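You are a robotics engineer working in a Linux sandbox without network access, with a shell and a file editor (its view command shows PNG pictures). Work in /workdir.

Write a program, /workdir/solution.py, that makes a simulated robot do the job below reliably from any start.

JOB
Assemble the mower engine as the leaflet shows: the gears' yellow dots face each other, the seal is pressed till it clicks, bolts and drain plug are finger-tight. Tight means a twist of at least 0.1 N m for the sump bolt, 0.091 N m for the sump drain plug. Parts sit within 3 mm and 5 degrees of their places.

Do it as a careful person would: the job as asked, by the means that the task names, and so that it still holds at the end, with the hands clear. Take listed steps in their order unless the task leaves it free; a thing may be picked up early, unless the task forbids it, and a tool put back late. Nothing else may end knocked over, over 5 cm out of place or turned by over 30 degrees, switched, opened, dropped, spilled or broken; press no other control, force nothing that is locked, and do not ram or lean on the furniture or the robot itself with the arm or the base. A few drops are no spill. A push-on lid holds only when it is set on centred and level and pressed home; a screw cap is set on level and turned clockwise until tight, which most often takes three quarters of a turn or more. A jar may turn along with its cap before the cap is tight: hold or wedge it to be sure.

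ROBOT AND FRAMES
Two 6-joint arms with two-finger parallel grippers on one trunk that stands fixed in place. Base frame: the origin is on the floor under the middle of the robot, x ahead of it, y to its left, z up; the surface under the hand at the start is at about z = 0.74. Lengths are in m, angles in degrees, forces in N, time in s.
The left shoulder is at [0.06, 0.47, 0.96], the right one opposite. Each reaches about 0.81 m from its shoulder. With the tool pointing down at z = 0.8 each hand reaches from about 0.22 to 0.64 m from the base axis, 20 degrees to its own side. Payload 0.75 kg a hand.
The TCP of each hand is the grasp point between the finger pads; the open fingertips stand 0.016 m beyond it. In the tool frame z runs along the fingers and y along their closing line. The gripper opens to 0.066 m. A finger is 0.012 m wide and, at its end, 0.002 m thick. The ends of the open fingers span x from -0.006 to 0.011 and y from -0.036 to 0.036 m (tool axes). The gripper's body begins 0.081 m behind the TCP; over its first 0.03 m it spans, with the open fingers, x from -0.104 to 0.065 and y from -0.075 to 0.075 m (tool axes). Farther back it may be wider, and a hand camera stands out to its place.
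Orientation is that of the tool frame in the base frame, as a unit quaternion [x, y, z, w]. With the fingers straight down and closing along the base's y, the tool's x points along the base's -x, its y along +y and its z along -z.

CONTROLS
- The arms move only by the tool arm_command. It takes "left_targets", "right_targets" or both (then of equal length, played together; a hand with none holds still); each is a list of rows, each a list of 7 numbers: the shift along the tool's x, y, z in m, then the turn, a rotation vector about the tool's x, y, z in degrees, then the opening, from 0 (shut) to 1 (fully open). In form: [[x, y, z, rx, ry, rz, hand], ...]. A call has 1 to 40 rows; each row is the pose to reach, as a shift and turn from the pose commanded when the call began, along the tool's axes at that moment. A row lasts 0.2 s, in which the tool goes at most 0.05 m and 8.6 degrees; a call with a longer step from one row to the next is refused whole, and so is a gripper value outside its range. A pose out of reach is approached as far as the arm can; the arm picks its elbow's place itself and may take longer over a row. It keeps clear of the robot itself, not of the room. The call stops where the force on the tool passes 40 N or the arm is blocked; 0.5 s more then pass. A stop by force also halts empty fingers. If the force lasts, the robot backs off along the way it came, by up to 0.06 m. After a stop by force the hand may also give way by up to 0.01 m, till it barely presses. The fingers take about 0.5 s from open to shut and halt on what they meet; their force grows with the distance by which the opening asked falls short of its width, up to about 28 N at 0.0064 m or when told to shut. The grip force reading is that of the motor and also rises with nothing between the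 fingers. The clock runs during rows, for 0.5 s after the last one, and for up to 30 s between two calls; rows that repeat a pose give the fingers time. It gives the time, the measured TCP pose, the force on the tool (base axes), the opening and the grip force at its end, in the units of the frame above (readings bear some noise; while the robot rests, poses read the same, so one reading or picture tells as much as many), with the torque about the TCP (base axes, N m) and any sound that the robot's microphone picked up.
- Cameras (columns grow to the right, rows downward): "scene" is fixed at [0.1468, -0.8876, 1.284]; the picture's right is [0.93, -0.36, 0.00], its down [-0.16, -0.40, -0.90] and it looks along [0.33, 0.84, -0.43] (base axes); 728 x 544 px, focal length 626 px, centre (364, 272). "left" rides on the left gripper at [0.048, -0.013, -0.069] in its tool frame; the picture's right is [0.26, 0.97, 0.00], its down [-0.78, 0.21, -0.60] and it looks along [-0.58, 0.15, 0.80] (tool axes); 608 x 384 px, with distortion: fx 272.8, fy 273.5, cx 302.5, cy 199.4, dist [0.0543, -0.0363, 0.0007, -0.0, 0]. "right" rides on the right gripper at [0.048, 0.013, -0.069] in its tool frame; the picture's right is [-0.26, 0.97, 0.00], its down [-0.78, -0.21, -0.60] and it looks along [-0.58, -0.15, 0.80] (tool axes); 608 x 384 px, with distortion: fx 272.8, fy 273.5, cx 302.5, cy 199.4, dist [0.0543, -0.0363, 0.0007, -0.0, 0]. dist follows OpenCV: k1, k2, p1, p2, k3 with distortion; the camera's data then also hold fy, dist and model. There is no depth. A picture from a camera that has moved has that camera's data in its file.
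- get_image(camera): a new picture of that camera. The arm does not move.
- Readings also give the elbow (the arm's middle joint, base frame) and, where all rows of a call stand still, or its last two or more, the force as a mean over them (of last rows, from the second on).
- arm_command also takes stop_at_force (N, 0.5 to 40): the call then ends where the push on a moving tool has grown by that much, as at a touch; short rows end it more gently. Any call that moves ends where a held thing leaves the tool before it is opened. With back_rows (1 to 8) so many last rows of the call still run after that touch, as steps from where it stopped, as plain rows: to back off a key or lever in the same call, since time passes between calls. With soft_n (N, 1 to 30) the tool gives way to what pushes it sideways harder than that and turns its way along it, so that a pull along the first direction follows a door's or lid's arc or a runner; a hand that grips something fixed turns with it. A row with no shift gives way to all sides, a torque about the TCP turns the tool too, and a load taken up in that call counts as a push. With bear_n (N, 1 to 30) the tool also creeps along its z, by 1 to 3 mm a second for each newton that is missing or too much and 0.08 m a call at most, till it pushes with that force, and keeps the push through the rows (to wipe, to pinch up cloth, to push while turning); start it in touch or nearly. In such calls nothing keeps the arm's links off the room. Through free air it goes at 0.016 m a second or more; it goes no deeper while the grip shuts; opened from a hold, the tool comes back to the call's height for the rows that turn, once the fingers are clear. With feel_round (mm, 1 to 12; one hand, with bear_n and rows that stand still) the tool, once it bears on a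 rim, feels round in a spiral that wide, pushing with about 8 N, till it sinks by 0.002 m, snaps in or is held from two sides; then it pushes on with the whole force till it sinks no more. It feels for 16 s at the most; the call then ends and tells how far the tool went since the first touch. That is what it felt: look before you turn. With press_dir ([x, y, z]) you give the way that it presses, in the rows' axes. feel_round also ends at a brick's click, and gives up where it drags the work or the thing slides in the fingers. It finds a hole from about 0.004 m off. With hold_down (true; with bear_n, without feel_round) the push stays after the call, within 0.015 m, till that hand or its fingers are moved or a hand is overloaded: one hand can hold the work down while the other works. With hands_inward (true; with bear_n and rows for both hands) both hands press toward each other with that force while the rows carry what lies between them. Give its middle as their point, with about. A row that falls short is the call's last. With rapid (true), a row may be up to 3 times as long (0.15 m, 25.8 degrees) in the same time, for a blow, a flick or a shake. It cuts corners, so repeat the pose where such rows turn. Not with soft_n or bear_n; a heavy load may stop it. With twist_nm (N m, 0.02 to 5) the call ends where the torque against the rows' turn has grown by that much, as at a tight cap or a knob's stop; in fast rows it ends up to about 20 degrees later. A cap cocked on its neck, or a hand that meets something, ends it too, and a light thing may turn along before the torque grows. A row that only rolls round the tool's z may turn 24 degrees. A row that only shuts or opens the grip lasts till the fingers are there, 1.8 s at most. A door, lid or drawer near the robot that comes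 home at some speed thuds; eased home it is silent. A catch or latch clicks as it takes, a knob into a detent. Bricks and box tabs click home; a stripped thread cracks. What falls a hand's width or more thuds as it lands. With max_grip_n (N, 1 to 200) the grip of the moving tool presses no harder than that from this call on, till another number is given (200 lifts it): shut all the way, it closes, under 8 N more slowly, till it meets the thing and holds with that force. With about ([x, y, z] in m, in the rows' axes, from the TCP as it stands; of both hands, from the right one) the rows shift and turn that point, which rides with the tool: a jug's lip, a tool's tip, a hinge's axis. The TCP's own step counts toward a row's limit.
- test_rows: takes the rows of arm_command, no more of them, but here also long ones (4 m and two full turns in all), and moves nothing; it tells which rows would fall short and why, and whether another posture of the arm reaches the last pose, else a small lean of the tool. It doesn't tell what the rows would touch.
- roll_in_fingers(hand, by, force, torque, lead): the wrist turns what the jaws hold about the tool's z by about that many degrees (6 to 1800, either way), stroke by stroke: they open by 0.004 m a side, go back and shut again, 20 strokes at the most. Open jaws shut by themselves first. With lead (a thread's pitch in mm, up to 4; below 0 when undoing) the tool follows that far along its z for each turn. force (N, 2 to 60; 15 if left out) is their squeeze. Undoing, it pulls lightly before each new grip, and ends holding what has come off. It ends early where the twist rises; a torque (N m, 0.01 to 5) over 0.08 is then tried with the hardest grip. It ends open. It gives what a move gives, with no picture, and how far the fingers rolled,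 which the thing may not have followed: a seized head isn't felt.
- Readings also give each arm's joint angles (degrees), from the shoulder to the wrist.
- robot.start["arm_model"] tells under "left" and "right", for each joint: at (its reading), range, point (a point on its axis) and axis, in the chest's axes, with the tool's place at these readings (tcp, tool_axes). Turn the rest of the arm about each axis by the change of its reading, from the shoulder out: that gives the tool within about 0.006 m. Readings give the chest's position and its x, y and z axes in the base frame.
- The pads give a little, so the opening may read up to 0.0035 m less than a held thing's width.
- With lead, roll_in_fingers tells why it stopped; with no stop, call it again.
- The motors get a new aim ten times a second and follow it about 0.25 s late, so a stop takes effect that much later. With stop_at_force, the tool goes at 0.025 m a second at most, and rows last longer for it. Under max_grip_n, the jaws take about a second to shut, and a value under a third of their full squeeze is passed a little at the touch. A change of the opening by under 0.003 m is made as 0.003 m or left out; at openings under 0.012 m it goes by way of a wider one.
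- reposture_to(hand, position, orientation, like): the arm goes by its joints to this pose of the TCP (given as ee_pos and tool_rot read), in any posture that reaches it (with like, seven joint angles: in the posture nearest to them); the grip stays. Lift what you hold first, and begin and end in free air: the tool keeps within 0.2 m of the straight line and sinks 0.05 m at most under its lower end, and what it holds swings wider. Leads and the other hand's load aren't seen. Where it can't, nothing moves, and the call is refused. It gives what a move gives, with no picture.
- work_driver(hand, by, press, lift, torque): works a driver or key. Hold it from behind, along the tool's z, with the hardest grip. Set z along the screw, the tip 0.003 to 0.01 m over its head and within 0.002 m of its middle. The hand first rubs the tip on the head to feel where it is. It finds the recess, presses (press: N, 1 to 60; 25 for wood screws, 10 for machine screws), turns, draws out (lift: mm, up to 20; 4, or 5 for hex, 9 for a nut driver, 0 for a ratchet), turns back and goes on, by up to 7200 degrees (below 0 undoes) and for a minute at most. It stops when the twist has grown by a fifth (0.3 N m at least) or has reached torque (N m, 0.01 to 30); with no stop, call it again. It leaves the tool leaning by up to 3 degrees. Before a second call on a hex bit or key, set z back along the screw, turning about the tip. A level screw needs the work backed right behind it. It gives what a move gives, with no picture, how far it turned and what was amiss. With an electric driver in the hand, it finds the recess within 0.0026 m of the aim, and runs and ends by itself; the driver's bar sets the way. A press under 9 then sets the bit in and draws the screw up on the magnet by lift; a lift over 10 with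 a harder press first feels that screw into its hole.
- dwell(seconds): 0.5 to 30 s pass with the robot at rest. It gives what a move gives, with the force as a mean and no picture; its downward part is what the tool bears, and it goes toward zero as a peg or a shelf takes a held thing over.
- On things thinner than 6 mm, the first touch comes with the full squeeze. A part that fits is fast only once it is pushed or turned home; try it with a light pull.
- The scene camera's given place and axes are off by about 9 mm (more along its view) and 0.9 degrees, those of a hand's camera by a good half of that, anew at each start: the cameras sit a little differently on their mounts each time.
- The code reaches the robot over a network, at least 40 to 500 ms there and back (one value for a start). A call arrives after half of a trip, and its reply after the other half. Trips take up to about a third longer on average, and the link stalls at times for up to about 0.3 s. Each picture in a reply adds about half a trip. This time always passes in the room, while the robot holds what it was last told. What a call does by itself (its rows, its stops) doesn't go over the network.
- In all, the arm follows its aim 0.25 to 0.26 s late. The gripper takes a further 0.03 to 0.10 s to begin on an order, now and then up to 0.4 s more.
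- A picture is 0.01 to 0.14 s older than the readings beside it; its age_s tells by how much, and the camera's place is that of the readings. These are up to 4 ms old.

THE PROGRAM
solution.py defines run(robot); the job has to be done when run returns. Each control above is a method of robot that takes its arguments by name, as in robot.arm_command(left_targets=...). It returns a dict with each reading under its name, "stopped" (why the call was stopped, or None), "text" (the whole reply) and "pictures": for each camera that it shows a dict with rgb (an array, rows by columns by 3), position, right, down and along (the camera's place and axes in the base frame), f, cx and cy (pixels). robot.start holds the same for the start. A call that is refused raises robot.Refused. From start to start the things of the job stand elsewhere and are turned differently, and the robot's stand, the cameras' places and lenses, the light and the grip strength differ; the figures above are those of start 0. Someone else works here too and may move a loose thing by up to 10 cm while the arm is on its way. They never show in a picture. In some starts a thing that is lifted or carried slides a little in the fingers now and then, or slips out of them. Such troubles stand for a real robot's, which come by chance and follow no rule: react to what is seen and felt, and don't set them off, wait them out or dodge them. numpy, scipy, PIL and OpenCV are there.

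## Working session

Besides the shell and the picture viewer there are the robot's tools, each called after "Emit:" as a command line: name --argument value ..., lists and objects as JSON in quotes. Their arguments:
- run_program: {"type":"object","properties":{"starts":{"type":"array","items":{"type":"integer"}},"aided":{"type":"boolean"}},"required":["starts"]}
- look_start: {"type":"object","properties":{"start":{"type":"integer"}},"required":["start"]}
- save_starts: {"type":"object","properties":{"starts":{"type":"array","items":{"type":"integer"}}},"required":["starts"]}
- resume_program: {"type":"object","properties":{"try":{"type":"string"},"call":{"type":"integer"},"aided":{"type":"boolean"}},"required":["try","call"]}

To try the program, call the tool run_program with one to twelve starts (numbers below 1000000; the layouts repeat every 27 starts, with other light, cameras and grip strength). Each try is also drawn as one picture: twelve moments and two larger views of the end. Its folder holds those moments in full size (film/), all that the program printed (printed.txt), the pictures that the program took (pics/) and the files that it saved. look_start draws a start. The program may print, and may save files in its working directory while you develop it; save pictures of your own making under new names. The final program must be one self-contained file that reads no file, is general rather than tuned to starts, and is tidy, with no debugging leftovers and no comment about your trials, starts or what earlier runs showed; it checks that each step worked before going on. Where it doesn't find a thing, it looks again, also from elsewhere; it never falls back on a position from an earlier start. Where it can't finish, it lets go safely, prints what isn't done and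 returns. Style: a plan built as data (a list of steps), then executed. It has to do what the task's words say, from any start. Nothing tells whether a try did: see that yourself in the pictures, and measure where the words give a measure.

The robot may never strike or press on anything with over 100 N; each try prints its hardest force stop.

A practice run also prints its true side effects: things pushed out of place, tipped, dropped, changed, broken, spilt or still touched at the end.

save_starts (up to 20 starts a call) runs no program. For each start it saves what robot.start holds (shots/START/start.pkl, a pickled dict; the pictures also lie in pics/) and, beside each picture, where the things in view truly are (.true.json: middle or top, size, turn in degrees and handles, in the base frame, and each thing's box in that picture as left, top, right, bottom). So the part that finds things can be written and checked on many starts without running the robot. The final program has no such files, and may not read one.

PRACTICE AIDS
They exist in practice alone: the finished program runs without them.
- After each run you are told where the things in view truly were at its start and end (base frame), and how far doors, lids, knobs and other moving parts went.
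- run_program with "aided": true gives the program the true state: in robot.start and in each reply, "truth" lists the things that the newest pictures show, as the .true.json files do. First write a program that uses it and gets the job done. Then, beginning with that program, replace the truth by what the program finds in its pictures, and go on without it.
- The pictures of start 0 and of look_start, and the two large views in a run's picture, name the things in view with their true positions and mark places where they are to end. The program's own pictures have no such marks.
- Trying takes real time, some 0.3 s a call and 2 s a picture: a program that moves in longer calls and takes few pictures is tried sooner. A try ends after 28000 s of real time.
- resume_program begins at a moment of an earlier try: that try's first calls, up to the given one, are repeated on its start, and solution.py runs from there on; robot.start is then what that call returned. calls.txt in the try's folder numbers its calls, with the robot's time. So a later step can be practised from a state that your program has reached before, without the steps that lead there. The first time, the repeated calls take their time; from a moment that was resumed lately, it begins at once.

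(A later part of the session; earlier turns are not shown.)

```bash
cd /workdir; cat dev/src/h_room.py dev/src/i_plan.py
```

```text
# ---------------------------------------------------------------------------- room for the hand

def section(x0, x1, y0, y1, z, step, filled=False):
    """Points round a rectangle across the tool, or all over it; in millimetres."""
    xs, ys = (np.linspace(a, b, int((b - a) / step) + 2) for a, b in ((x0, x1), (y0, y1)))
    return [(x, y, z) for x in xs for y in ys if filled or x in (x0, x1) or y in (y0, y1)]


FINGER_DEPTHS, FINGER_SIDES = (-15.5, 45, 81), ((-1.5, -23, -27), (9.5, 21, 21), (0, 5.5, 8), (2.3, 28, 28))
FINGER_SKIN = np.vstack([section(*(np.interp(-z, FINGER_DEPTHS, side) for side in FINGER_SIDES), z, 3 + (15.5 - z) / 8)
                         for z in (15.5, 12.5, 9, 5, 0, -6, -13, -21, -30, -40, -51, -63, -75)]) * MM
BODY_SKIN = np.vstack([section(*sides, 14, filled=True) for sides in (
    (-20, 20, -78, 78, -79), (-38, 32, -78, 78, -92), (40, 58, -28, 28, -77), (67, 67, -28, 28, -88),
    (-106, -60, -28, 28, -97), (-122, -122, -28, 28, -126))] + [section(-48, 48, -48, 48, z, 24) for z in (-140, -170, -200, -230)]) * MM
# The hands keep ahead of this x, where the robot's own body begins.
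TRUNK = 0.165


def hand_points(width):
    """Points on the hand at this opening, in the tool's frame."""
    finger = FINGER_SKIN + [0, width / 2, 0]
    return np.vstack([finger, finger * [1, -1, 1], BODY_SKIN])


class Relief:
    """The heights of the things on the bench, grown sideways by several margins."""

    CORNER, SIZE, MARGINS = np.array([0.1, -0.8]), (900, 1600), np.array([0, 1, 2, 3, 5, 8, 12])

    def __init__(self, things):
        heights = np.zeros(self.SIZE, np.float32)
        for thing in things:
            points = carry(thing.T, thing.shape.cloud)
            np.maximum.at(heights, self.cells(points), points[:, 2].astype(np.float32))
        heights = cv2.morphologyEx(heights, cv2.MORPH_CLOSE, np.ones((3, 3)))
        self.maps = np.dstack([cv2.dilate(heights, cv2.getStructuringElement(cv2.MORPH_ELLIPSE, (2 * m + 1,) * 2))
                               for m in self.MARGINS])

    def cells(self, points):
        return tuple(np.clip((points[..., k] - self.CORNER[k]) / MM + 0.5, 0, self.SIZE[k] - 1).astype(int) for k in (0, 1))

    def room(self, poses, points, upright, floor):
        """For each pose of these points, how near they come to a thing; room above one counts upright times."""
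        placed = (points @ np.swapaxes(poses[..., :3, :3], -1, -2) + poses[..., None, :3, 3]).astype(np.float32)
        over = np.maximum(placed[..., 2:] - self.maps[self.cells(placed)], 0)
        room = np.hypot(self.MARGINS.astype(np.float32) * MM, upright * over).min((-1, -2))
        return np.where(placed[..., 2].min(-1) > BENCH + floor, np.minimum(room, 12 * MM), 0)

    def free_spots(self, bench, radius):
        """Places in the middle of the bench that are open for this radius, the most open first."""
        free = np.zeros(self.SIZE, np.uint8)
        cv2.fillConvexPoly(free, cv2.convexHull(np.int32(self.cells(bench)[::-1]).T.copy()), 1)
        places = np.array(list(itertools.product(np.arange(0.26, 0.62, 0.01), np.arange(-0.42, 0.42, 0.01))))
        room = cv2.distanceTransform(free * (self.maps[..., 0] == 0), cv2.DIST_L2, 5)[self.cells(places)] * MM
        spots = []
        for i in np.argsort(-room)[:(room > radius).sum()]:
            if all(norm(places[i] - spot) > 35 * MM for spot in spots):
                spots.append(places[i])
        return spots


# ---------------------------------------------------------------------------- grips

# How a kind is held: the width between the fingers, how far down its axis the fingertips go and its greatest
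# width across the fingers' way (mm), and the tool's pitches to that axis. A kind's first hold seats it. The others,
# at a cost, only move it on the bench: the tool may be rolled, and the thing lie askew till the fingers shut.
Hold = namedtuple('Hold', 'width floor across pitches cost roll askew', defaults=(range(0, 41, 10), 0, 0, 0))
ANY_PITCH = range(0, 141, 10)
HOLDS = {
    'timing gear': [Hold(38, 4, 42)], 'camshaft': [Hold(14, 54, 14, range(0, 71, 10))], 'governor gear': [Hold(43, 1.5, 47)],
    'sleeve': [Hold(12, 9.5, 12, ANY_PITCH)], 'washer': [Hold(35, -0.5, 36)], 'bearing': [Hold(42, 3, 44)],
    'dowel': [Hold(10, 12, 10, ANY_PITCH)], 'gasket': [Hold(17.5, -1.5, 19)], 'cover': [Hold(46, 27, 46)],
    'plug': [Hold(16, 11.2, 18.5, ANY_PITCH)], 'seal': [Hold(35.8, 2.5, 36)], 'pulley': [Hold(52, 4, 54)],
    'bolt': [Hold(13, 40.3, 15, ANY_PITCH), Hold(49, 19.5, 50, (82, 90, 98), 3, 90),
             *(Hold(8, floor, 8 + abs(askew) / 3.5, range(30, 141, 6), (30 - floor) / 8 + (askew / 25) ** 2, 0, askew)
               for floor in (19, 13, 7, 1) for askew in (0, 18, -18, 35, -35, 50, -50))],
}
BURDENS = {'camshaft': 0.45, 'cover': 0.45}
# A firm grip buckles the gasket and squashes the seal: the fingers shut on them only to this width.
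GENTLE = {'gasket': 17 * MM, 'seal': 34 * MM}
# How far apart (mm) the fingertips stand on a part to press it down.
PRESSING = {'timing gear': 27, 'sleeve': 0, 'washer': 27, 'bearing': 27, 'dowel': 0, 'cover': 39, 'seal': 27, 'pulley': 22}
REMEDIES = {'gasket': 'coax', **dict.fromkeys(PRESSING, 'press')}


def awkwardness(arm, tools, rise, relief=None, width=OPEN, burden=0.0):
    """The cost of each of these tool poses, to be come down to from this much higher with the fingers so wide."""
    cost = np.full(len(tools), np.inf)
    slant, skew = np.arccos(np.clip(-tools[:, 2, 2], -1, 1)), np.abs(tools[:, 2, 1])
    some = np.flatnonzero((slant < 56 * DEG) & (skew < 0.7))
    low, high = arm.rough_joints(tools[some]), arm.rough_joints(pose(UP * rise) @ tools[some])
    leeway = np.minimum(arm.chain.leeway(low), arm.chain.leeway(high))
    strain = np.maximum(arm.chain.strain(low, tools[some], burden) - arm.STRENGTH + 0.1, 0)
    off_trunk = (tools[some, 0, :3] @ BODY_SKIN.T).min(1) + tools[some, 0, 3] - TRUNK
    cost[some] = np.where((leeway > 1.5 * DEG) & (np.abs(low - high).max(-1) < 60 * DEG) & (off_trunk > 0),
                          (np.maximum(15 * DEG - leeway, 0) / (7 * DEG)) ** 2 + 3 * strain + 4 * np.exp(-off_trunk / (8 * MM)), np.inf)
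    if relief:
        some = np.isfinite(cost)
        room = relief.room(tools[some], hand_points(width), 3.0, -1.6 * MM - 5 * MM * skew[some])
        cost[some] += np.where(room > 0.5 * MM, 12 * np.exp(-room / (1.5 * MM)) + (12 * MM - room) / (30 * MM), np.inf)
    return cost + (slant / (25 * DEG)) ** 2 + (skew / 0.2) ** 2


def grip_sites(kind):
    """Where and facing which way the fingers may take a kind."""
    if kind != 'gasket':
        return np.array([pose(rotation=rot_z(heading * DEG)) for heading in range(0, 360, 6 if kind in THREADED else 10)])
    band, eyes = Shape(1).line(belt(WALL, 0), 0, 1, 0).edges, np.array(DOWELS_AT + BOLTS_AT)
    band = band[norm(band[:, None, :2] - eyes).argmin(0)]
    return np.array([pose((np.r_[eye, 0] + 0.7 * outward) * MM, rot_z(bearing(along * way)))
                     for eye, along, outward in zip(eyes, band[:, 3:6], band[:, 6:]) for way in (1, -1)])


def fouls(kind, hold, grip):
    """Whether the shutting fingers would meet a wider piece of the thing than the one that they are to hold."""
    x, y, z = (carry(inverse(squared(grip, hold)), SHAPES[kind].cloud) / MM).T
    back, front, inner = (np.interp(-z, FINGER_DEPTHS, side) for side in FINGER_SIDES[:3])
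    between = (x > back - 2.5) & (x < front + 2.5) & (z < 17)
    return sum((side * y - inner).max(initial=0, where=between) for side in (1, -1)) > hold.width + 2


@functools.cache
def grips(kind, hold):
    """The tool's poses in the frame of a thing that it holds so, by pitch and site."""
    sites, table = grip_sites(kind), []
    for pitch in np.union1d(hold.pitches, np.negative(hold.pitches)) * DEG:
        axes = tool_axes(0, pitch)
        pad = np.array([4, 0, 15 - (3 - 5 * abs(np.cos(pitch)) if hold.cost else 4 * abs(np.sin(pitch)))])
        if hold.floor < 0:
            # Only the lower corner of a slanting fingertip gets at the edge of a thin thing.
            pad = pad - [3.5 * np.sign(np.round(axes[2, 0], 3)), 0, 0]
        lowest = ((np.array([(-1, 0, 15), (9, 0, 15), (-4, 0, 7), (10.5, 0, 7)]) - pad) @ axes[2]).min()
        table.append(sites @ pose(UP * (hold.floor - lowest) * MM, axes @ rot_z((hold.roll + hold.askew) * DEG)) @ pose(-pad * MM))
    return np.array([row for row in table if not (hold.cost and fouls(kind, hold, row[0]))])


def squared(grip, hold):
    """What becomes of a grip once the fingers have shut."""
    return turned(grip, rot(grip[:3, 2] * -hold.askew * DEG), carry(grip, [4 * MM, 0, 0]))


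def drawbacks(kind, hold, grips):
    """The cost of grips that slant on a thin thing, take the gasket elsewhere than at a dowel's eye,
    take a hexagon by its corners, or hide a bolt's shank behind its head."""
    if hold.floor < 0:
        elsewhere = norm(grips[..., None, :2, 3] - feet(kind)[:, :2]).min(-1) > 20 * MM
        return 12 * (1 + grips[..., 2, 2]) + 2.0 * elsewhere
    if kind not in THREADED or hold.cost:
        return 0.0
    off_flats = wrap(np.arctan2(grips[..., 1, 0], grips[..., 0, 0]), 60 * DEG) / (30 * DEG)
    end_on = np.abs(grips[..., 2, :3] @ unit(np.array([44, 0, -82]))) > np.cos(27 * DEG)
    return 2.0 * off_flats ** 2 if kind == 'plug' else 0.5 * off_flats ** 2 + 5.0 * end_on


def grip_costs(arm, kind, hold, T, rise, relief=None, spare=3 * MM):
    table = grips(kind, hold)
    costs = awkwardness(arm, T @ table.reshape(-1, 4, 4), rise, relief, hold.across * MM + 2 * spare, BURDENS.get(kind, 0))
    return costs.reshape(table.shape[:2]) + hold.cost + drawbacks(kind, hold, table)


# ---------------------------------------------------------------------------- the plan

# Where a part goes in the engine's frame: its place, and the heights of its foot where it has to find a way in,
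# where it is let go and where it ends (all in mm); how hard it may be pushed (N); its turn; what is done to it then.
Step = namedtuple('Step', 'kind at mouths release seat force turn finish', defaults=(0, 0.0, None))
CRANK_END, CRANK_STEP = 146, 120
PLAN = [
    Step('timing gear', (0, 0), [CRANK_END, CRANK_STEP], 61.6, 61.6, 14, bearing(CAM_AT)),
    Step('camshaft', CAM_AT, [39], 27, 27, 8, bearing(CAM_AT) + np.pi),
    Step('governor gear', GOVERNOR_AT, [86.5], 62.8, 62.8),
    Step('sleeve', GOVERNOR_AT, [86.5], 73.5, 73.5),
    Step('washer', (0, 0), [CRANK_END], 122, 75.6),
    Step('bearing', (0, 0), [CRANK_END, CRANK_STEP], 112, 77.6, 8, finish='press'),
    *(Step('dowel', at, [RIM], 64, 62.7, 26, finish='press') for at in DOWELS_AT),
    Step('gasket', (0, 0), [82.7], 81.5, RIM),
    Step('cover', (0, 0), [CRANK_END, 111.5, 88], 73.5, 73.5, 14),
    *(Step('bolt', at, [98.2], 70, 60.3, finish='screw') for at in BOLTS_AT),
    Step('plug', PLUG_AT, [103.8], 104.3, 95.2, finish='screw'),
    Step('seal', (0, 0), [CRANK_END], 122, 108, finish='press'),
    Step('pulley', (0, 0), [CRANK_END], 119.9, 119.9, 20),
]
HOVER, THREAD, FIRST_TURN = 30 * MM, 1.25 * MM, 40 * DEG
DETOUR, ATTEMPTS = 3.0, 5

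Pick = namedtuple('Pick', 'cost arm hold grip')


def cheapest(options):
    return min(options, key=lambda option: option[0])


def clearance(step, height):
    """How far above this height a hand is clear of the engine."""
    return (step.mouths[0] + 12 - height) * MM


class Routes:
    """The ways in which the arms can bring a part to its place."""

    def __init__(self, shop, step, thing):
        self.arms, self.thing, self.kind, self.hold = shop.arms, thing, step.kind, HOLDS[step.kind][0]
        self.relief, self.burden = shop.relief(thing), BURDENS.get(step.kind, 0)
        self.spots = self.relief.free_spots(shop.bench, norm(thing.shape.cloud - thing.shape.cloud.mean(0)).max() + 6 * MM)
        self.goal, self.rise = shop.place_of(step, step.release), clearance(step, step.release)
        self.seats = [grip_costs(arm, self.kind, self.hold, self.goal, self.rise, self.relief, 1.5 * MM) for arm in self.arms]
        if self.kind not in KEYED:
            self.seats = [costs.min(1, keepdims=True) for costs in self.seats]
        self.least = np.min(self.seats) + (0 if 0 in LOOKS[self.kind].leans else 5)

    def picks(self, T, hold, relief, onward=(0, 0)):
        for arm, then in zip(self.arms, onward):
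            costs = grip_costs(arm, self.kind, hold, T, HOVER, relief) + then
            best = np.unravel_index(costs.argmin(), costs.shape)
            yield Pick(costs[best], arm, hold, grips(self.kind, hold)[best])

    def direct(self, T, relief=None):
        return cheapest(self.picks(T, self.hold, relief, self.seats))

    def easiest(self):
        return cheapest(self.picks(self.thing.T, self.hold, self.relief))

    def best_pick(self, detour):
        """The pick that leads straight to the seat, unless a stop on the bench makes all easier."""
        best, easy = self.direct(self.thing.T, self.relief), []
        for hold in HOLDS[self.kind]:
            if cheapest([best, *easy]).cost > hold.cost:
                easy += self.picks(self.thing.T, hold, self.relief)
        for pick in sorted(easy, key=lambda pick: pick.cost)[:3]:
            if pick.cost + detour + self.least < best.cost:
                onward, _ = self.stopover(pick.arm, squared(pick.grip, pick.hold), pick.hold)
                best = cheapest([best, pick._replace(cost=pick.cost + detour + onward)])
        return best

    def seating(self, arm, grip, hold):
        """The cost of seating the part from this grip, and its pose for that."""
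        goals = np.array([spun(self.goal, turn) for turn in np.arange(0, 1 if self.kind in KEYED else 360, 5) * DEG])
        costs = awkwardness(arm, goals @ grip, self.rise, self.relief, (hold.across + 3) * MM, self.burden)
        if self.kind == 'plug':
            costs = np.max([np.roll(costs, turn) for turn in range(round(FIRST_TURN / (5 * DEG)) + 1)], axis=0)
        return cheapest(zip(costs + (drawbacks(self.kind, hold, grip) if hold == self.hold else np.inf), goals))

    def stopover(self, arm, grip, hold):
        """The cost of going on from this grip by way of a place on the bench, and the part's pose there."""
        turns, lying = [rot_z(turn) for turn in np.arange(0, 360, 15) * DEG], lean(self.thing.T) > 70 * DEG
        rests = turns * (0 in LOOKS[self.kind].leans) + [R @ self.thing.T[:3, :3] for R in turns if lying]
        rests = [set_on_bench(self.thing.at(pose(rotation=R))).T for R in rests]
        guesses = []
        for spot in self.spots:
            poses = pose([*spot, 0]) @ rests
            costs = awkwardness(arm, poses @ grip, HOVER, burden=self.burden)
            some = np.argsort(costs)[:min(np.isfinite(costs).sum(), 12 if lying or self.kind in KEYED else 1)]
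            guesses += [(costs[i] + self.direct(poses[i]).cost, poses[i]) for i in some]
        best = np.inf, None
        for guess, T in sorted(guesses, key=lambda guess: guess[0]):
            if guess < best[0] - 0.7:
                down = awkwardness(arm, T[None] @ grip, HOVER, self.relief, (hold.across + 6) * MM, self.burden)[0]
                best = cheapest([best, (down + self.direct(T, self.relief).cost, T)])
        return best
```

```bash
cd /workdir; cat dev/src/f_fit.py dev/src/d_survey.py; cat dev/lib.py dev/sol.sh dev/lg.sh dev/build.py
```

```text
# ---------------------------------------------------------------------------- fitting shapes to pictures

class Thing:
    def __init__(self, kind, T, score=0.0):
        self.kind, self.shape, self.T, self.score = kind, SHAPES[kind], T, score

    def at(self, T):
        return Thing(self.kind, T)

    def points(self, count=300):
        return carry(self.T, self.shape.cloud[::(len(self.shape.cloud) // count) | 1])

    def holds(self, points):
        return self.shape.holds(carry(inverse(self.T), points) / MM)

    def surrounds(self, point):
        """Whether a point lies in the middle of a small thing, be it in its bore."""
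        half = np.maximum((self.shape.high - self.shape.low) * [0.35, 0.35, 0.5], [7 * MM, 7 * MM, 0])
        return self.radius < 70 * MM and (np.abs((point - self.middle) @ self.T[:3, :3]) < half).all()

    @property
    def middle(self):
        return carry(self.T, (self.shape.low + self.shape.high) / 2)

    @property
    def radius(self):
        return norm(self.shape.high - self.shape.low) / 2

    def blocks(self, points, eye):
        back = inverse(self.T)
        return self.shape.blocks(carry(back, points), carry(back, eye))


def visible(points, view, others):
    seen = view.sees(view.project(points), 4) & ((points - view.eye) @ view.T[:3, 2] > 0.02)
    if seen.any():
        middle = points[seen].mean(0)
        way, spread = middle - view.eye, norm(points[seen] - middle).max()
        for other in others:
            nearest = view.eye + way * np.clip((other.middle - view.eye) @ way / (way @ way), 0, 1)
            if seen.any() and norm(nearest - other.middle) < other.radius + spread:
                seen[seen] = ~other.blocks(points[seen] + 1.2 * MM * unit(view.eye - points[seen]), view.eye)
    return seen


class Sighting:
    """The edges of a thing that one picture should show, and the picture's contrast around them.

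    The gasket has the same edges as the rim that it lies on, so only its colour counts.
    """

    BLEND = np.array([[0.33, 0.4, 0.27], [0.8, -0.8, 0], [0.3, 0.3, -0.6]], np.float32)
    GREENNESS = np.array([[-0.6, 1, -0.4]] * 3, np.float32) * 0.7

    def __init__(self, thing, view, others, reach):
        edges, blend = (thing.shape.silhouette, self.GREENNESS) if thing.kind == 'gasket' else (thing.shape.outline, self.BLEND)
        points, along = edges(carry(inverse(thing.T), view.eye))
        seen = visible(carry(thing.T, points), view, others)
        self.view, self.points, self.along, self.count = view, points[seen], along[seen], seen.sum()
        self.pixel = (thing.middle - view.eye) @ view.T[:3, 2] / view.focal[0]
        if self.count:
            uv, pad = view.project(carry(thing.T, self.points)), min(reach / abs(self.pixel), 150) + 8
            self.corner = np.maximum(uv.min(0) - pad, 0).astype(int)
            right, bottom = (uv.max(0) + pad).astype(int)
            self.image = np.sqrt(view.rgb[self.corner[1]:bottom, self.corner[0]:right] + np.float32(6)) @ blend.T

    def lay(self, T):
        """The edges' pixels, their normals, and how the pixels follow a nudge of the thing."""
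        points = carry(T, self.points)
        uv = self.view.project(points)
        slope = np.stack([self.view.project(points + 1e-5 * e) - uv for e in np.eye(3)], -1) * 1e5
        along = unit(np.einsum('nij,nj->ni', slope, self.along @ T[:3, :3].T))
        follow = np.concatenate([slope, np.cross((points - T[:3, 3])[:, None], slope)], 2)
        return uv - self.corner, along[:, ::-1] * [1, -1], follow

    def blur(self, sigma):
        smooth = cv2.GaussianBlur(self.image, (0, 0), sigma)
        du, dv = (cv2.Sobel(smooth, cv2.CV_32F, 1 - k, k, scale=np.hypot(sigma, 1) / 8) for k in (0, 1))
        self.tensor = np.stack([(du * du).sum(2), (du * dv).sum(2), (dv * dv).sum(2)], -1)

    def answer(self, uv, normal):
        """From 0 to 1, how well the picture shows an edge with this normal at each pixel."""
        a, b, c = np.moveaxis(sample(self.tensor, uv), -1, 0)
        across = np.maximum(a * normal[..., 0] ** 2 + 2 * b * normal[..., 0] * normal[..., 1] + c * normal[..., 1] ** 2, 0)
        return across / (across + 4 * np.maximum(a + c - across, 0) + 0.04)

    def nearest_edges(self, uv, normal, reach):
        """How far along its normal each edge lies from one in the picture, and how clear that one is."""
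        steps = np.arange(-reach - 1.5, reach + 1.6, 0.5)
        line = uv[:, None] + normal[:, None] * steps[:, None]
        profile = sum(sample(self.image, line + normal[:, None, ::-1] * [k, -k]) for k in (-0.8, 0, 0.8)) / 3
        strength, steps = norm(profile[:, 3:] - profile[:, :-3]), steps[:-3] + 0.75
        left, here, right = strength[:, :-2], strength[:, 1:-1], strength[:, 2:]
        clear = here ** 2 / (here ** 2 + 0.25) * (here >= left) * (here >= right)
        best = np.arange(len(uv)), (clear * np.sqrt(here) * np.exp(-(steps[1:-1] / reach) ** 2 * 1.5)).argmax(1)
        between = (right - left)[best] / np.maximum((2 * here - left - right)[best], 1e-6) / 4
        return steps[1:-1][best[1]] + np.clip(between, -0.25, 0.25), clear[best]


def sightings(thing, views, others=(), reach=4 * MM, most=6):
    """The pictures that show a thing best."""
    def merit(view):
        return unit(view.eye - thing.middle)[2] - 4 * norm(view.eye - thing.middle)

    found, others = [], [o for o in others if o is not thing]
    for view in sorted(views, key=merit, reverse=True):
        if len(found) < most and visible(thing.points(24), view, ()).any():
            sighting = Sighting(thing, view, others, reach)
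            found += [sighting] if sighting.count > 7 else []
    return found


def search(poses, sights, steps=np.zeros((1, 6)), grain=0.0):
    """Of these poses with each of these nudges, the one whose edges fall best on those in the pictures, and its score."""
    total, count = np.zeros((len(poses), len(steps))), 1e-9
    for s in sights:
        s.blur(max(0.6, 0.6 * grain / s.pixel))
        for scores, T in zip(total, poses):
            uv, normal, follow = (a[::1 + s.count // 150] for a in s.lay(T))
            scores += s.answer(uv + (follow @ steps.T).transpose(2, 0, 1), normal).mean(1) * min(s.count, 60)
        count += min(s.count, 60)
    i, j = np.unravel_index(total.argmax(), total.shape)
    return nudged(poses[i], steps[j]), total[i, j] / count


def refine(T, sights, freedom, reaches=(3, 2, 1.5, 1.5)):
    """Draws a pose onto the pictures' edges. The rows of freedom are the nudges that are likely."""
    start, amount = T, np.zeros(len(freedom))
    for reach in reaches:
        rows, misses, weights = [np.zeros((0, len(freedom)))], [[]], [[]]
        for s in sights:
            uv, normal, follow = s.lay(T)
            miss, clear = s.nearest_edges(uv, normal, reach)
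            rows.append(np.einsum('ni,nij->nj', normal, follow) @ freedom.T)
            misses.append(miss)
            weights.append(clear * min(1.0, (60 / s.count) ** 0.5))
        J, miss, clear = np.vstack(rows), np.concatenate(misses), np.concatenate(weights)
        step = np.zeros(len(freedom))
        for _ in range(4):
            w = 2 * clear / (1 + ((miss - J @ step) / (0.35 * reach)) ** 2) ** 1.5
            step = np.linalg.solve((J.T * w) @ J + np.eye(len(step)), (J.T * w) @ miss - amount)
        amount += step
        T = nudged(start, amount @ freedom)
    return T


def freedom(shift=(0, 0, 0), turn=(0, 0, 0), axes=np.eye(3), lever=(0, 0, 0)):
    """Likely shifts (mm) and turns (degrees) along and about these axes, which meet a lever short of the origin."""
    rows = np.kron(np.eye(2), axes.T) * np.r_[np.multiply(shift, MM), np.multiply(turn, DEG)][:, None]
    rows[:, :3] += np.cross(rows[:, 3:], lever)
    return rows[rows.any(1)]


def lattice(reach, grain, rises=(0,)):
    """Level shifts within reach, at each of these rises."""
    steps = np.arange(-round(reach / grain), round(reach / grain) + 1) * grain
    return np.array([(x, y, z, 0, 0, 0) for x in steps for y in steps for z in rises if np.hypot(x, y) <= reach * 1.1])


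class Fingertips:
    """The edges of the open fingers that stand out in their own camera's pictures."""

    def __init__(self, view):
        ends = np.array([corners[[[0, 1], [2, 5], [3, 7]]] for corners in finger_corners(view.width)]).reshape(-1, 2, 3)
        along = np.repeat(ends[:, 1] - ends[:, 0], 20, 0)
        self.edges = np.repeat(ends[:, 0], 20, 0) + along * np.tile(np.linspace(0.05, 0.8, 20), 6)[:, None], unit(along)
        self.kind, self.T, self.middle, self.shape = 'fingers', view.tool, view.tool[:3, 3], self

    def outline(self, eye):
        return self.edges


def find_fingertips(arm, views):
    """Places the fingers in front of their camera; they are what stays sharp in the mean of its pictures."""
    own = [v for v in views if v.arm is arm]
    mean = copy.copy(own[-1])
    mean.rgb, mean.hidden = sum(v.rgb.astype(np.float32) for v in own) / len(own), None
    sights = [Sighting(Fingertips(mean), mean, (), 6 * MM)]
    T, _ = search([mean.tool], sights, lattice(3.5 * MM, 0.5 * MM, np.arange(-3, 3.1, 0.5) * MM), 0.5 * MM)
    T = refine(T, sights, freedom((2, 2, 2), (0, 0, 0.1), T[:3, :3]))
    arm.tips = arm.tips @ inverse(mean.tool) @ T
    for v in own:
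        arm.place(v)


# ---------------------------------------------------------------------------- survey

# Where the right hand looks from (x, y, z, heading, pitch); the left one mirrors it.
SURVEY = [(0.31, -0.48, 0.97, -160, -35), (0.58, -0.60, 0.99, -170, -35), (0.56, -0.34, 1.00, -60, -15),
          (0.37, 0.00, 0.94, -80, -20), (0.32, -0.29, 0.93, -60, -35), (0.31, -0.17, 0.95, 10, -25),
          (0.57, -0.18, 0.99, 60, 20), (0.60, -0.55, 0.99, 90, -15), (0.60, -0.46, 0.99, 130, -15),
          (0.51, -0.61, 0.98, 110, -15), (0.32, -0.59, 0.93, 30, -35), (0.31, -0.49, 0.94, 90, -35),
          (0.58, -0.30, 0.97, 180, -35), (0.57, -0.11, 0.95, 180, -35), (0.59, -0.16, 0.99, 170, -35),
          (0.50, -0.01, 0.95, 180, -35), (0.43, -0.03, 0.97, 170, -35)]
PARK = (0.33, -0.52, 1.03, 0, 0)


def station(arm, x, y, z, heading, pitch):
    return arm.chain.backward(pose([x, y * arm.side, z], tool_axes(heading * arm.side * DEG, pitch * DEG)))
"""dev loader: execs the src parts into this module"""
import glob as _g, os as _os, sys, pickle, time
for _f in sorted(_g.glob('/workdir/dev/src/*.py')):
    exec(compile(open(_f).read(), _f, 'exec'))
np.set_printoptions(precision=2, suppress=True, linewidth=220)
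sys.path.insert(0, '/workdir/dev')
from mont import mont
class FakeRobot:
    def __init__(s, start): s.start = start
def dump_views(views, arms, name, **more):
    out = []
    for v in views:
        d = dict(v.__dict__); d['arm'] = v.arm.hand; out.append({k: x for k, x in d.items() if not k.startswith('_')})
    pickle.dump(dict(views=out, arms={a.hand: dict(errors=a.errors, mount=a.mount, **({'tips': a.tips, 'wood': a.wood})) for a in arms}, **more), open(name, 'wb'))
def load_views(name):
    D = pickle.load(open(name, 'rb'))
    R = FakeRobot(pickle.load(open('/workdir/shots/0/start.pkl', 'rb')))
    A = {h: Arm(R, h) for h in ('left', 'right')}
    for h, a in A.items(): a.__dict__.update(D['arms'][h])
    V = []
    for d in D['views']:
        v = View.__new__(View); v.__dict__.update(d); v.arm = A[d['arm']]; V.append(v)
    for a in A.values():
        if a.wood is None and any(v.arm is a for v in V): a.wood = wood_colour([v for v in V if v.arm is a])
    return A, V, D
def overlay(v, things, p, half, n=300, gamma=.7, others=()):
    """crop around p with the things' visible edges drawn"""
    uv0=v.project(np.array(p,float));r=half/((p-v.eye)@v.T[:3,2])*v.focal[0];k=n/(2*r)
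    M=np.array([[k,0,n/2-k*uv0[0]],[0,k,n/2-k*uv0[1]]]);im=cv2.warpAffine(v.rgb,M,(n,n),flags=cv2.INTER_CUBIC)
    im=(255*(im/255)**gamma).astype(np.uint8)
    for t in things:
        s=Sighting(t,v,[o for o in list(things)+list(others) if o is not t],0)
        for u in v.project(carry(t.T,s.points))@M[:,:2].T+M[:,2]:
            if abs(u).max()<5000: cv2.circle(im,tuple(int(x) for x in np.round(u*8)),6,(255,0,255),-1,cv2.LINE_AA,3)
    return im

NAMES={'timing gear':'timing gear','camshaft':'camshaft','governor gear':'governor gear','governor sleeve':'sleeve','thrust washer':'washer','ball bearing':'bearing','dowel pin':'dowel','sump gasket':'gasket','sump cover':'cover','drive pulley':'pulley','oil seal':'seal','sump drain plug':'plug','sump bolt':'bolt'}
def all_truth(n):
    import json
    out=[]
    for f in _g.glob('/workdir/shots/%d/pics/*.true.json'%(n%27)):
        t=json.load(open(f))
        for e in (t if isinstance(t,list) else t['things']):
            if e['name'] in NAMES and not any(o['name']==e['name'] and norm(np.subtract(o['centre'],e['centre']))<.004 for o in out): out.append(e)
    return out

def report(kind,count,F): pass
def load_shop(n,robot=None):
    A,V,D=load_views(f'/workdir/data/s{n}.pkl');K,bench=pickle.load(open(f'/workdir/data/k{n}.pkl','rb'))
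    S=Shop(robot or A['left'].robot)
    for a in S.arms: a.__dict__.update(D['arms'][a.hand]); a.wood=A[a.hand].wood
    S.things=[Thing(*k) for k in K if not(n==2 and k[0]=='gasket stand')];S.bench=bench
    return S
SCALE=np.repeat([MM,DEG],3)
LOG=dict(calls=0,t=0,n=0,robot=None)
def fmt(a):
    if isinstance(a,(float,np.floating)): return '%.2f'%a
    if isinstance(a,np.ndarray): return '['+' '.join('%.1f'%x for x in a.ravel())+']'
    if isinstance(a,Hold): return 'H(%g,%g,%g)'%(a.floor,a.roll,a.askew)
    if isinstance(a,tuple): return '('+' '.join(map(fmt,a))+')'
    return str(a)
def note(*a,view=None,things=()):
    tag=''
    if view is not None:
        LOG['n']+=1;tag=' #%d'%LOG['n'];_os.makedirs('v',exist_ok=True)
        d={k:x for k,x in view.__dict__.items() if k not in('hidden',)};d['arm']=view.arm.hand;d['wood']=view.arm.wood
        pickle.dump((d,[(t.kind,t.T) for t in things],a[0]),open('v/%d.pkl'%LOG['n'],'wb'))
    open('log.txt','a').write('%4d %5.0f '%(LOG['calls'],LOG['t'])+' '.join(map(fmt,a))+tag+'\n')
class Spy:
    """counts calls, logs stops and sounds"""
    def __init__(s,robot): s.r=robot;s.start=robot.start;s.Refused=robot.Refused;LOG['robot']=s;s.truth=None
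    def __getattr__(s,name):
        def call(**k):
            try: r=getattr(s.r,name)(**k)
            except s.Refused as e: note('REFUSED',name,str(e)[:200]);raise
            LOG['calls']+=1;LOG['t']=r.get('t',LOG['t']);s.truth=r.get('truth') or s.truth
            for key in r:
                if (key=='stopped' or key not in s.start and 'mean' not in key and key!='truth') and r[key] and 'torque grew' not in str(r[key]) and 'allow a turn' not in key and 'stopped in' not in key and 'so far' not in key: note(key.upper(),r[key])
            open('texts.txt','a').write('--- %d %s\n%s\n'%(LOG['calls'],name,r['text'] if name!='get_image' else ''))
            return r
        return call
class _A: pass
def load_note(run,n):
    d,th,tag=pickle.load(open(_g.glob('/workdir/runs/%s/v/%d.pkl'%(run,n))[0],'rb'));v=View.__new__(View);v.__dict__.update(d);v.arm=_A();v.arm.wood=d['wood'];v.arm.hand=d['arm']
    v.hide([carry(v.tool,c) for c in finger_corners(v.width)]);return v,[Thing(*t) for t in th],tag
def start_number(): return int(_os.getcwd().split('start')[-1])
def save_state(S,name):
    keys=('errors','tips','wood','mount','aim','sure','opening','leads','q','width')
    pickle.dump(dict(arms=[{k:getattr(a,k) for k in keys} for a in S.arms],things=[(t.kind,t.T,S.mounted.index(t)+1 if t in S.mounted else 0) for t in S.things],bench=S.bench,calls=LOG['calls'],surveys=S.surveys),open(name,'wb'))
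def load_state(name,robot):
    D=pickle.load(open(name,'rb'));S=Shop(FakeRobot(pickle.load(open('/workdir/shots/0/start.pkl','rb'))));S.robot=robot;S.bench=D['bench'];LOG['calls']=D['calls'];S.surveys=D.get('surveys',1)
    for a,d in zip(S.arms,D['arms']): a.__dict__.update(d);a.robot=robot
    S.busy=None
    for k,T,m in sorted(D['things'],key=lambda e:e[2]):
        S.things.append(Thing(k,T))
        if m: S.mounted.append(S.things[-1])
    return S
def keep(S,views):
    dump_views(views,S.arms,'survey%d.pkl'%S.surveys)
    pickle.dump(([(k.kind,k.T,k.score) for k in S.things],S.bench),open('known%d.pkl'%S.surveys,'wb'))
T0=time.time()
def true_note(S,i):
    p=S.mounted[-1].middle;E=[e for e in LOG['robot'].truth or [] if NAMES.get(e['name'])==PLAN[i].kind and norm(np.subtract(e['centre'],p))<.03]
    for e in E: note('true',PLAN[i].kind,'z %.1f'%(e['centre'][2]/MM-p[2]/MM),'yaw',e['yaw'],'tilt',e['tilt'],'engine %.1f'%(bearing(S.place_of(PLAN[0],0)[:,0])/DEG))
def drive(robot,state=None,steps=range(17)):
    """dev driver: from a saved state (resume), the saved survey of this start, or a new survey"""
    import traceback
    n=start_number()
    if state: S=load_state('/workdir/runs/%s.pkl'%state,Spy(robot))
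    elif _os.path.exists('/workdir/data/k%d.pkl'%n):
        S=load_shop(n,Spy(robot));S.surveys=1
        for a in S.arms: a.resume(); a.follow(a.paced(np.linspace(a.q,station(a,*PARK),20),1.)+[station(a,*PARK)])
    else:
        S=Shop(Spy(robot));S.get_ready();note('ready',len(S.things),*[(t.kind,t.score) for t in S.things if t.score<.85])
    for i in steps:
        note('=====',i,PLAN[i].kind,'real %d cpu %d'%(time.time()-T0,time.process_time()));save_state(S,'s%d.pkl'%i)
        try: S.carry_out(len(S.mounted),PLAN[i]);true_note(S,i)
        except Exception as e: note('FAIL',traceback.format_exc()[-500:]);print('failed',i,PLAN[i].kind,e);return S
    note('===== end');save_state(S,'s%d.pkl'%(i+1));S.park(S.arms);return S
def trace(a):
    open('trace.txt','a').write(' '.join('%.5f'%x for x in np.r_[LOG['calls'],a.side,a.q,a.aim,a.force,a.reply[a.hand+'_wrist_torque'],a.burden])+'\n')
#!/bin/bash
# sol.sh 'python body of run'
cat > /workdir/solution.py <<X
import sys; sys.path.insert(0,'/workdir/dev')
import os; os.environ['OMP_NUM_THREADS']=os.environ['OPENBLAS_NUM_THREADS']='1'
from lib import *
def run(robot):
    $1
X
#!/bin/bash
# lg.sh RUN [from-step [to-step]] [grep -v pattern]
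awk -v a=${2:-0} -v b=${3:-99} '/=====/{s=($4=="end")?99:$4} s>=a&&s<=b' /workdir/runs/$1/log.txt | grep -v "JOINTS ALLOW\|torque grew" | grep -v "${4:-zzzz}" | sed 's/-0\.0\([] ]\)/0\1/g; s/ 0\.0\([] ]\)/ 0\1/g; s/\[0\.0 /[0 /; s/^ *//; s/^\([0-9]*\) *[0-9]* /\1 /' | cut -c1-${W:-140}
"""concatenates src/*.py into /workdir/solution.py without the dev lines"""
import glob,re,py_compile
text=''.join(open(f).read() for f in sorted(glob.glob('/workdir/dev/src/*.py')))
lines=[l for l in text.split('\n') if not l.rstrip().endswith('#dev')]
open('/workdir/solution.py','w').write('\n'.join(lines))
py_compile.compile('/workdir/solution.py',cfile='/tmp/sol.pyc',doraise=True)
print(len(lines),'lines; longest',max(map(len,lines)))
```

```bash
cd /workdir; cat dev/src/g_find.py
```

```text
# ---------------------------------------------------------------------------- finding things

# Chromas against that of the bench, and how widely each strays.
GREY, BLUE, GREEN = (-0.24, -0.25, 0.13), (-0.85, -0.72, 0.4), (-0.7, 0.12, 0.3)
YELLOW, RED, WOODEN = (-0.05, 0.52, 0.2), (0.3, -0.2, 0.3), (-0.03, 0.08, 0.2)

# How a kind looks: its colour, how many times it repeats in a turn (0: round), the leans (degrees)
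# at which it comes to rest, the score of its edges when it fits, and the radius (mm) of its dot.
Looks = namedtuple('Looks', 'colour repeats leans score dot', defaults=(0,))
LOOKS = {
    'crankcase': Looks(GREY, 1, (0,), 0.78), 'leaflet': Looks(GREY, 1, (0,), 0.7), 'cover': Looks(GREY, 1, (0,), 0.78),
    'gasket': Looks(GREEN, 1, (0,), 0.85), 'camshaft': Looks(GREY, 1, (0, 49.5, 126), 0.55, 34),
    'pulley': Looks(YELLOW, 0, (0,), 0.79), 'bearing': Looks(RED, 0, (0,), 0.85), 'washer': Looks(YELLOW, 0, (0,), 0.88),
    'sleeve': Looks(BLUE, 0, (0, 90), 0.8), 'timing gear': Looks(GREY, 1, (0,), 0.55, 16.6), 'seal': Looks(GREY, 0, (0,), 0.86),
    'governor gear': Looks(GREY, 2, (0,), 0.45), 'plug': Looks(YELLOW, 6, (0, 104, 55), 0.58),
    'rack': Looks(WOODEN, 1, (0,), 0.85), 'gasket stand': Looks(WOODEN, 2, (0,), 0.75), 'washer stand': Looks(WOODEN, 2, (0,), 0.65),
    'bolt': Looks(GREY, 6, (82,), 0.58), 'dowel': Looks(GREY, 0, (0, 90), 0.65),
}
FIXTURES = ('crankcase', 'leaflet', 'rack', 'gasket stand', 'washer stand')
KEYED, THREADED, BROAD = ('timing gear', 'camshaft', 'gasket', 'cover'), ('bolt', 'plug'), ('gasket', 'cover')
EVERYTHING = [*LOOKS, 'bolt', 'bolt', 'bolt', 'dowel']
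NEXT_TEETH = np.arange(-8, 9) * DEG


def feet(kind):
    """The points of a part that have to find their holes or pins."""
    return np.c_[DOWELS_AT, [0, 0]] * MM if kind in BROAD else np.zeros((1, 3))


def likeness(tint, colour):
    return np.exp(-((tint[..., 0] - colour[0]) ** 2 + (tint[..., 1] - colour[1]) ** 2) / (2 * colour[2] ** 2))


def set_on_bench(thing):
    """The thing, turned as it is, resting on the bench with its middle over the origin."""
    return thing.at(shifted(thing.T, [*-thing.middle[:2], BENCH - thing.points(3000)[:, 2].min()]))


class Plan:
    """The bench from above, layer by layer: the level edges and the colours that the pictures agree on."""

    def __init__(self, views, corner, size):
        self.views, self.corner, self.shape = views, np.array(corner), np.round(np.divide(size, 2 * MM)).astype(int) * 2
        self.layers, self.open = {}, np.ones(self.shape, np.float32)

    def cells(self, points):
        return np.round((points[..., :2] - self.corner) / MM).astype(np.int32)

    def bench(self):
        """The corners of the bench's top."""
        wood = (cv2.blur(self.layer(0)[..., 2], (9, 9)) > -0.07) & np.any(self.layer(0) != 0, -1)
        _, patches, sizes, _ = cv2.connectedComponentsWithStats(cv2.morphologyEx(np.uint8(wood), cv2.MORPH_OPEN, np.ones((31, 31))))
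        areas = np.r_[0, sizes[1:, cv2.CC_STAT_AREA]]
        cells = np.argwhere((areas > areas.max() / 5)[patches])
        return self.corner + cv2.boxPoints(cv2.minAreaRect(cells.astype(np.float32))) * MM

    def restrict(self, outline, inside):
        """From now on looks only well inside a convex outline, or well outside it."""
        mask = cv2.fillConvexPoly(np.zeros(self.shape, np.uint8), cv2.convexHull(self.cells(outline)[:, ::-1].copy()), 1)
        self.open *= mask if inside else 1 - cv2.dilate(mask, np.ones((7, 7)))

    def layer(self, height, cell=1):
        """Edges as vectors of twice their angle, and tints, at this many millimetres."""
        if (height, cell) not in self.layers:
            self.layers[height, cell] = self.gather(height) if cell == 1 else \
                cv2.GaussianBlur(self.layer(height), (0, 0), 1.2)[::cell, ::cell] * np.float32([2, 2, 1, 1])
        return self.layers[height, cell]

    def gather(self, height):
        total = np.zeros((*self.shape, 5), np.float32)
        for view in self.views:
            over = view.eye[2] - BENCH - height * MM
            first, last = (np.clip((view.eye[:2] + k * over - self.corner) / MM, 0, self.shape).astype(int) for k in (-1.3, 1.3))
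            if (last - first).min() < 8:
                continue
            corner = self.corner + first * MM
            top, valid = view.plan_view(corner, last - first, MM, BENCH + height * MM)
            smooth = cv2.GaussianBlur(np.sqrt(top + np.float32(6)) @ Sighting.BLEND.T, (0, 0), 0.7)
            dx, dy = (cv2.Sobel(smooth, cv2.CV_32F, k, 1 - k, scale=1 / 8) for k in (0, 1))
            xx, xy, yy = (np.einsum('ijk,ijk->ij', a, b) for a, b in ((dx, dx), (dx, dy), (dy, dy)))
            x, y = (((corner[k] - view.eye[k] + np.arange((last - first)[k]) * MM) / over) ** 2 for k in (0, 1))
            weight = (valid / (1 + x[:, None] + y) ** 3 / over ** 2).astype(np.float32)
            share = weight / (xx + yy + 0.1)
            total[first[0]:last[0], first[1]:last[1]] += np.dstack(
                [(yy - xx) * share, -2 * xy * share, view.tint(top)[..., :2] * weight[..., None], weight])
        return total[..., :4] / (total[..., 4:] + 0.1)

    def match(self, thing, cell):
        """How well a thing's edges and colour fit with it over each cell instead of over the origin."""
        half = int(thing.radius / MM / cell) + 8

        def stamp(points, values):
            kernel = np.zeros((2 * half + 1,) * 2, np.float32)
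            np.add.at(kernel, tuple(np.round(points[:, :2] / MM / cell).astype(int).T + half), values)
            return kernel

        def layer_of(points):
            return int(np.median(points[:, 2] - BENCH) / MM / 4 + 0.5) * 4

        points, along = thing.shape.outline(carry(inverse(thing.T), thing.middle + UP))
        points, along = carry(thing.T, points), along @ thing.T[:3, :3].T
        height = layer_of(points)
        near = np.abs(points[:, 2] - BENCH - height * MM) < 6 * MM
        layer, angle = self.layer(height, cell), 2 * bearing(along[near].T)
        body = thing.points(20000)
        inside = (stamp(body[np.abs(body[:, 2] - BENCH - height * MM) < 10 * MM], 1) > 0).astype(np.float32)
        whole = (stamp(body, 1) > 0).astype(np.float32)
        around = cv2.dilate(whole, np.ones((3, 3)), iterations=5) - cv2.dilate(whole, np.ones((3, 3)))
        colour = LOOKS[thing.kind].colour
        terms = [(likeness(layer[..., 2:], colour) * (colour is not WOODEN), inside / inside.sum() - 0.8 * around / around.sum()),
                 (layer[..., 0], stamp(points[near], np.cos(angle) / len(angle))),
                 (layer[..., 1], stamp(points[near], np.sin(angle) / len(angle)))]
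        mask = self.open[::cell, ::cell]
        return mask * sum(cv2.filter2D(image * mask, -1, kernel, borderType=cv2.BORDER_CONSTANT) for image, kernel in terms)

    def guesses(self, kind, tilt, known):
        """The likeliest poses of a kind at one lean, apart from where known things are."""
        looks, size = LOOKS[kind], Thing(kind, pose()).radius
        cell = 2 if size > 30 * MM else 1
        whole = 2 * np.pi / (1 if tilt else looks.repeats) if tilt or (looks.repeats and not looks.dot and size > 20 * MM) else 1e-3
        trials = [set_on_bench(Thing(kind, pose(rotation=rot_z(turn) @ rot_y(tilt))))
                  for turn in np.arange(0, whole, np.clip(4 * MM / size, 2.5 * DEG, 15 * DEG))]
        best, which = -1.0, 0
        for i, trial in enumerate(trials):
            score = self.match(trial, cell)
            best, which = np.maximum(best, score), np.where(score > best, i, which)
        peaks = np.argwhere((best == cv2.dilate(best, np.ones((13, 13)))) & (best > 0.1))
        for peak in peaks[np.argsort(-best[tuple(peaks.T)])]:
            trial, place = trials[which[tuple(peak)]], self.corner + peak * cell * MM
            if overlap(trial.at(shifted(trial.T, [*place, 0 if kind in FIXTURES else 14 * MM])), known) < 0.3:
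                yield trial.at(shifted(trial.T, [*place, 0]))


def overlap(thing, others):
    """The share of a thing that lies in others."""
    points = thing.points(150)
    inside = np.zeros(len(points), bool)
    for other in others:
        if other is not thing and norm(other.middle - thing.middle) < other.radius + thing.radius:
            inside |= other.holds(points)
    return inside.mean()


def tints(points, sights, others):
    """The mean tint at each of these points, and which of them are seen."""
    total, count = np.zeros((len(points), 3)), np.zeros(len(points))
    for s in sights:
        seen = visible(points, s.view, others)
        total[seen] += s.view.tint(sample(s.view.rgb, s.view.project(points[seen])))
        count += seen
    return total / np.maximum(count, 1)[:, None], count > 0


def spun(T, angle):
    return T @ pose(rotation=rot_z(angle))


def face_dot(thing, sights, others):
    """Turns a gear's pose so that its dot lies on the yellow one."""
    turns = np.arange(0, 360, 2) * DEG
    ring = np.c_[circle(LOOKS[thing.kind].dot * MM, count=180), np.full(180, thing.shape.faces[:, 2].min() + MM)]
    tint, seen = tints(carry(thing.T, ring), sights, others)
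    yellow = np.clip(tint[:, 1] - np.median(tint[seen, 1]) - 0.15, 0, None) * seen if seen.any() else 0 * turns
    peak = turns[(yellow + np.roll(yellow, 1) + np.roll(yellow, -1)).argmax()]
    near = wrap(turns - peak)
    weight = yellow * (np.abs(near) < 4.5 / LOOKS[thing.kind].dot)
    return spun(thing.T, peak + (weight @ near) / (weight.sum() + 1e-9)), yellow.max() > 0.1


def rate(thing, sights, others):
    """About 1 for a thing whose edges and colour the pictures show."""
    looks = LOOKS[thing.kind]
    body = thing.shape.faces if lean(thing.T) < 0.3 else thing.shape.cloud[::len(thing.shape.cloud) // 150 | 1]
    tint, seen = tints(carry(thing.T, body) + 0.5 * MM * UP, sights, [o for o in others if o is not thing])
    colour = likeness(tint[seen], looks.colour).mean() if seen.any() else 0.0
    thing.parts = search([thing.T], sights)[1], colour  #dev
    return search([thing.T], sights)[1] / looks.score * min(1.0, 0.3 + colour / (0.7 if looks.colour is not RED else 0.5))


def fit(thing, views, others, reach=4 * MM, rises=(0,), respin=True):
    """The thing where the pictures show it, within reach of where it is thought to be."""
    looks, fitted = LOOKS[thing.kind], thing.at(thing.T)
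    others = [o for o in others if o is not thing]
    lying, grain = lean(thing.T) > 20 * DEG, max(MM, reach / 5)
    sights = sightings(fitted, views, others, reach + max(rises) + thing.radius / 5)
    if not sights:
        return fitted
    poses = [fitted.T]
    if lying or (looks.repeats and not looks.dot and thing.radius > 20 * MM):
        poses = [turned(fitted.T, rot_z(k * grain / thing.radius), thing.middle) for k in range(-3, 4)]
    if respin and looks.dot:
        poses = [spun(T, k * 0.6 / looks.dot) for T in poses for k in range(-3, 5)][::3 if lying else 2]
    fitted.T, _ = search(poses, sights, lattice(reach, grain, rises), grain)
    dotted = True
    for _ in range(2):
        if respin and looks.dot:
            fitted.T, dotted = face_dot(fitted, sights, others)
        elif respin and looks.repeats > 1 and looks.colour is not WOODEN:
            turns = np.arange(0, 360 / looks.repeats, 12) * DEG
            fitted.T, _ = search([spun(fitted.T, turn) for turn in turns], sights, lattice(MM, MM))
        sights = sightings(fitted, views, others)
        if looks.dot:
            fitted.T, _ = search([spun(fitted.T, turn) for turn in NEXT_TEETH], sights, lattice(0.5 * MM, 0.5 * MM))
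        raised = len(sights) > 1 and (lying or fitted.T[2, 3] > BENCH + MM)
        likely = freedom((2, 2, 1.5 if raised else 0.2), (2, 2, 3) if raised else (0, 0, 3 * bool(looks.repeats)))
        if lying and looks.repeats:
            likely = np.vstack([likely, np.r_[0, 0, 0, fitted.T[:3, 2] * 4 * DEG]])
        fitted.T = refine(fitted.T, sights, likely)
    fitted.score = rate(fitted, sights, others) * (1.0 if dotted else 0.7)
    return fitted


def perches(gasket):
    """The poses of the gasket on its seat, and with either eye or both on top of a dowel."""
    yield gasket.T
    first, second = carry(gasket.T, feet(gasket.kind))
    for (one, other), roll in itertools.product(np.array([(11, 0), (0, 11), (11, 11)]) * MM, np.arange(-8, 9, 4) * DEG):
        along = unit(second - first + UP * (other - one))
        yield shifted(turned(gasket.T, rot(along * roll) @ righting(unit(second - first), along), first), UP * one)


def fit_on_axis(thing, views, others, highest):
    """The thing where the pictures show it: in its place, or up to so much above it."""
    if thing.kind == 'gasket':
        poses, turns = perches(thing), np.arange(-3, 4) * DEG
        steps, grain, likely = lattice(6 * MM, 1.5 * MM), 2 * MM, freedom((3, 3, 3), (3, 3, 2))
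    else:
        poses = [shifted(thing.T, UP * rise) for rise in np.arange(0, highest + 3 * MM, 6 * MM)]
        turns = NEXT_TEETH if thing.kind in KEYED else np.arange(0, 60 if thing.kind in THREADED else 1, 10) * DEG
        steps, grain = lattice(0.5 * MM, 0.5 * MM, np.arange(-3, 4) * MM), MM
        likely = freedom((0.4, 0.4, 2), (0.2, 0.2, 2 * bool(LOOKS[thing.kind].repeats)))
    fits = []
    for T in poses:
        seen = thing.at(T)
        sights = sightings(seen, views, others, 12 * MM)
        seen.T = refine(search([spun(T, turn) for turn in turns], sights, steps, grain)[0], sights, likely)
        seen.score = rate(seen, sightings(seen, views, others), others) - 0.04 * bool(fits)
        fits.append(seen)
    return max(fits, key=lambda seen: seen.score)


def find(plan, kind, count, known):
    """The best fitting things of a kind, best first, that do not lie in known things or in each other."""
    size = Thing(kind, pose()).radius
    fits, found = [], []
    for tilt in LOOKS[kind].leans:
        for guess in itertools.islice(plan.guesses(kind, tilt * DEG, known), count + (3 if size > 80 * MM else 7)):
            thing = fit(guess, plan.views, known)
            if kind not in FIXTURES and (thing.score < 0.93 or overlap(thing, known) > 0.1):
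                fits.append(fit(guess, plan.views, known, rises=np.arange(0, 25, 2) * MM))
                fits[-1].score *= 0.95
            fits.append(thing)
            found = []
            for thing in sorted(fits, key=lambda t: -t.score):
                if overlap(thing, known + found) < 0.3 and not any(other.surrounds(thing.middle) for other in known + found):
                    found.append(thing)
            if sum(thing.score > 0.85 for thing in found) >= count:
                return found
    return found


def stand_under(gasket):
    return Thing('gasket stand', pose([*carry(gasket.T, [3 * MM, -25 * MM, 0])[:2], BENCH], rot_z(bearing(gasket.T[:, 0]))))


def find_all(views, kinds, known, bench=None, corner=(0.2, -0.7), size=(0.72, 1.4)):
    """Things of these kinds beside the known ones, and the bench's outline."""
    plan, found = Plan(views, corner, size), []
    bench = plan.bench() if bench is None else bench
    plan.restrict(bench + unit(bench - bench.mean(0)) * 12 * MM, inside=True)
    for kind in sorted(set(kinds), key=list(LOOKS).index):
        for leaflet in (thing for thing in known + found if thing.kind == 'leaflet'):
            plan.restrict(leaflet.points(20000), inside=False)
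        count = list(kinds).count(kind)
        if kind == 'gasket stand':
            fits = [fit(stand_under(thing), views, known + found) for thing in found if thing.kind == 'gasket']
        else:
            fits = find(plan, kind, count, known + found)
        report(kind, count, fits)  #dev
        found += [thing for thing in fits[:count] if thing.score > (0.65 if kind in FIXTURES else 0.55)]
    return found, bench
```

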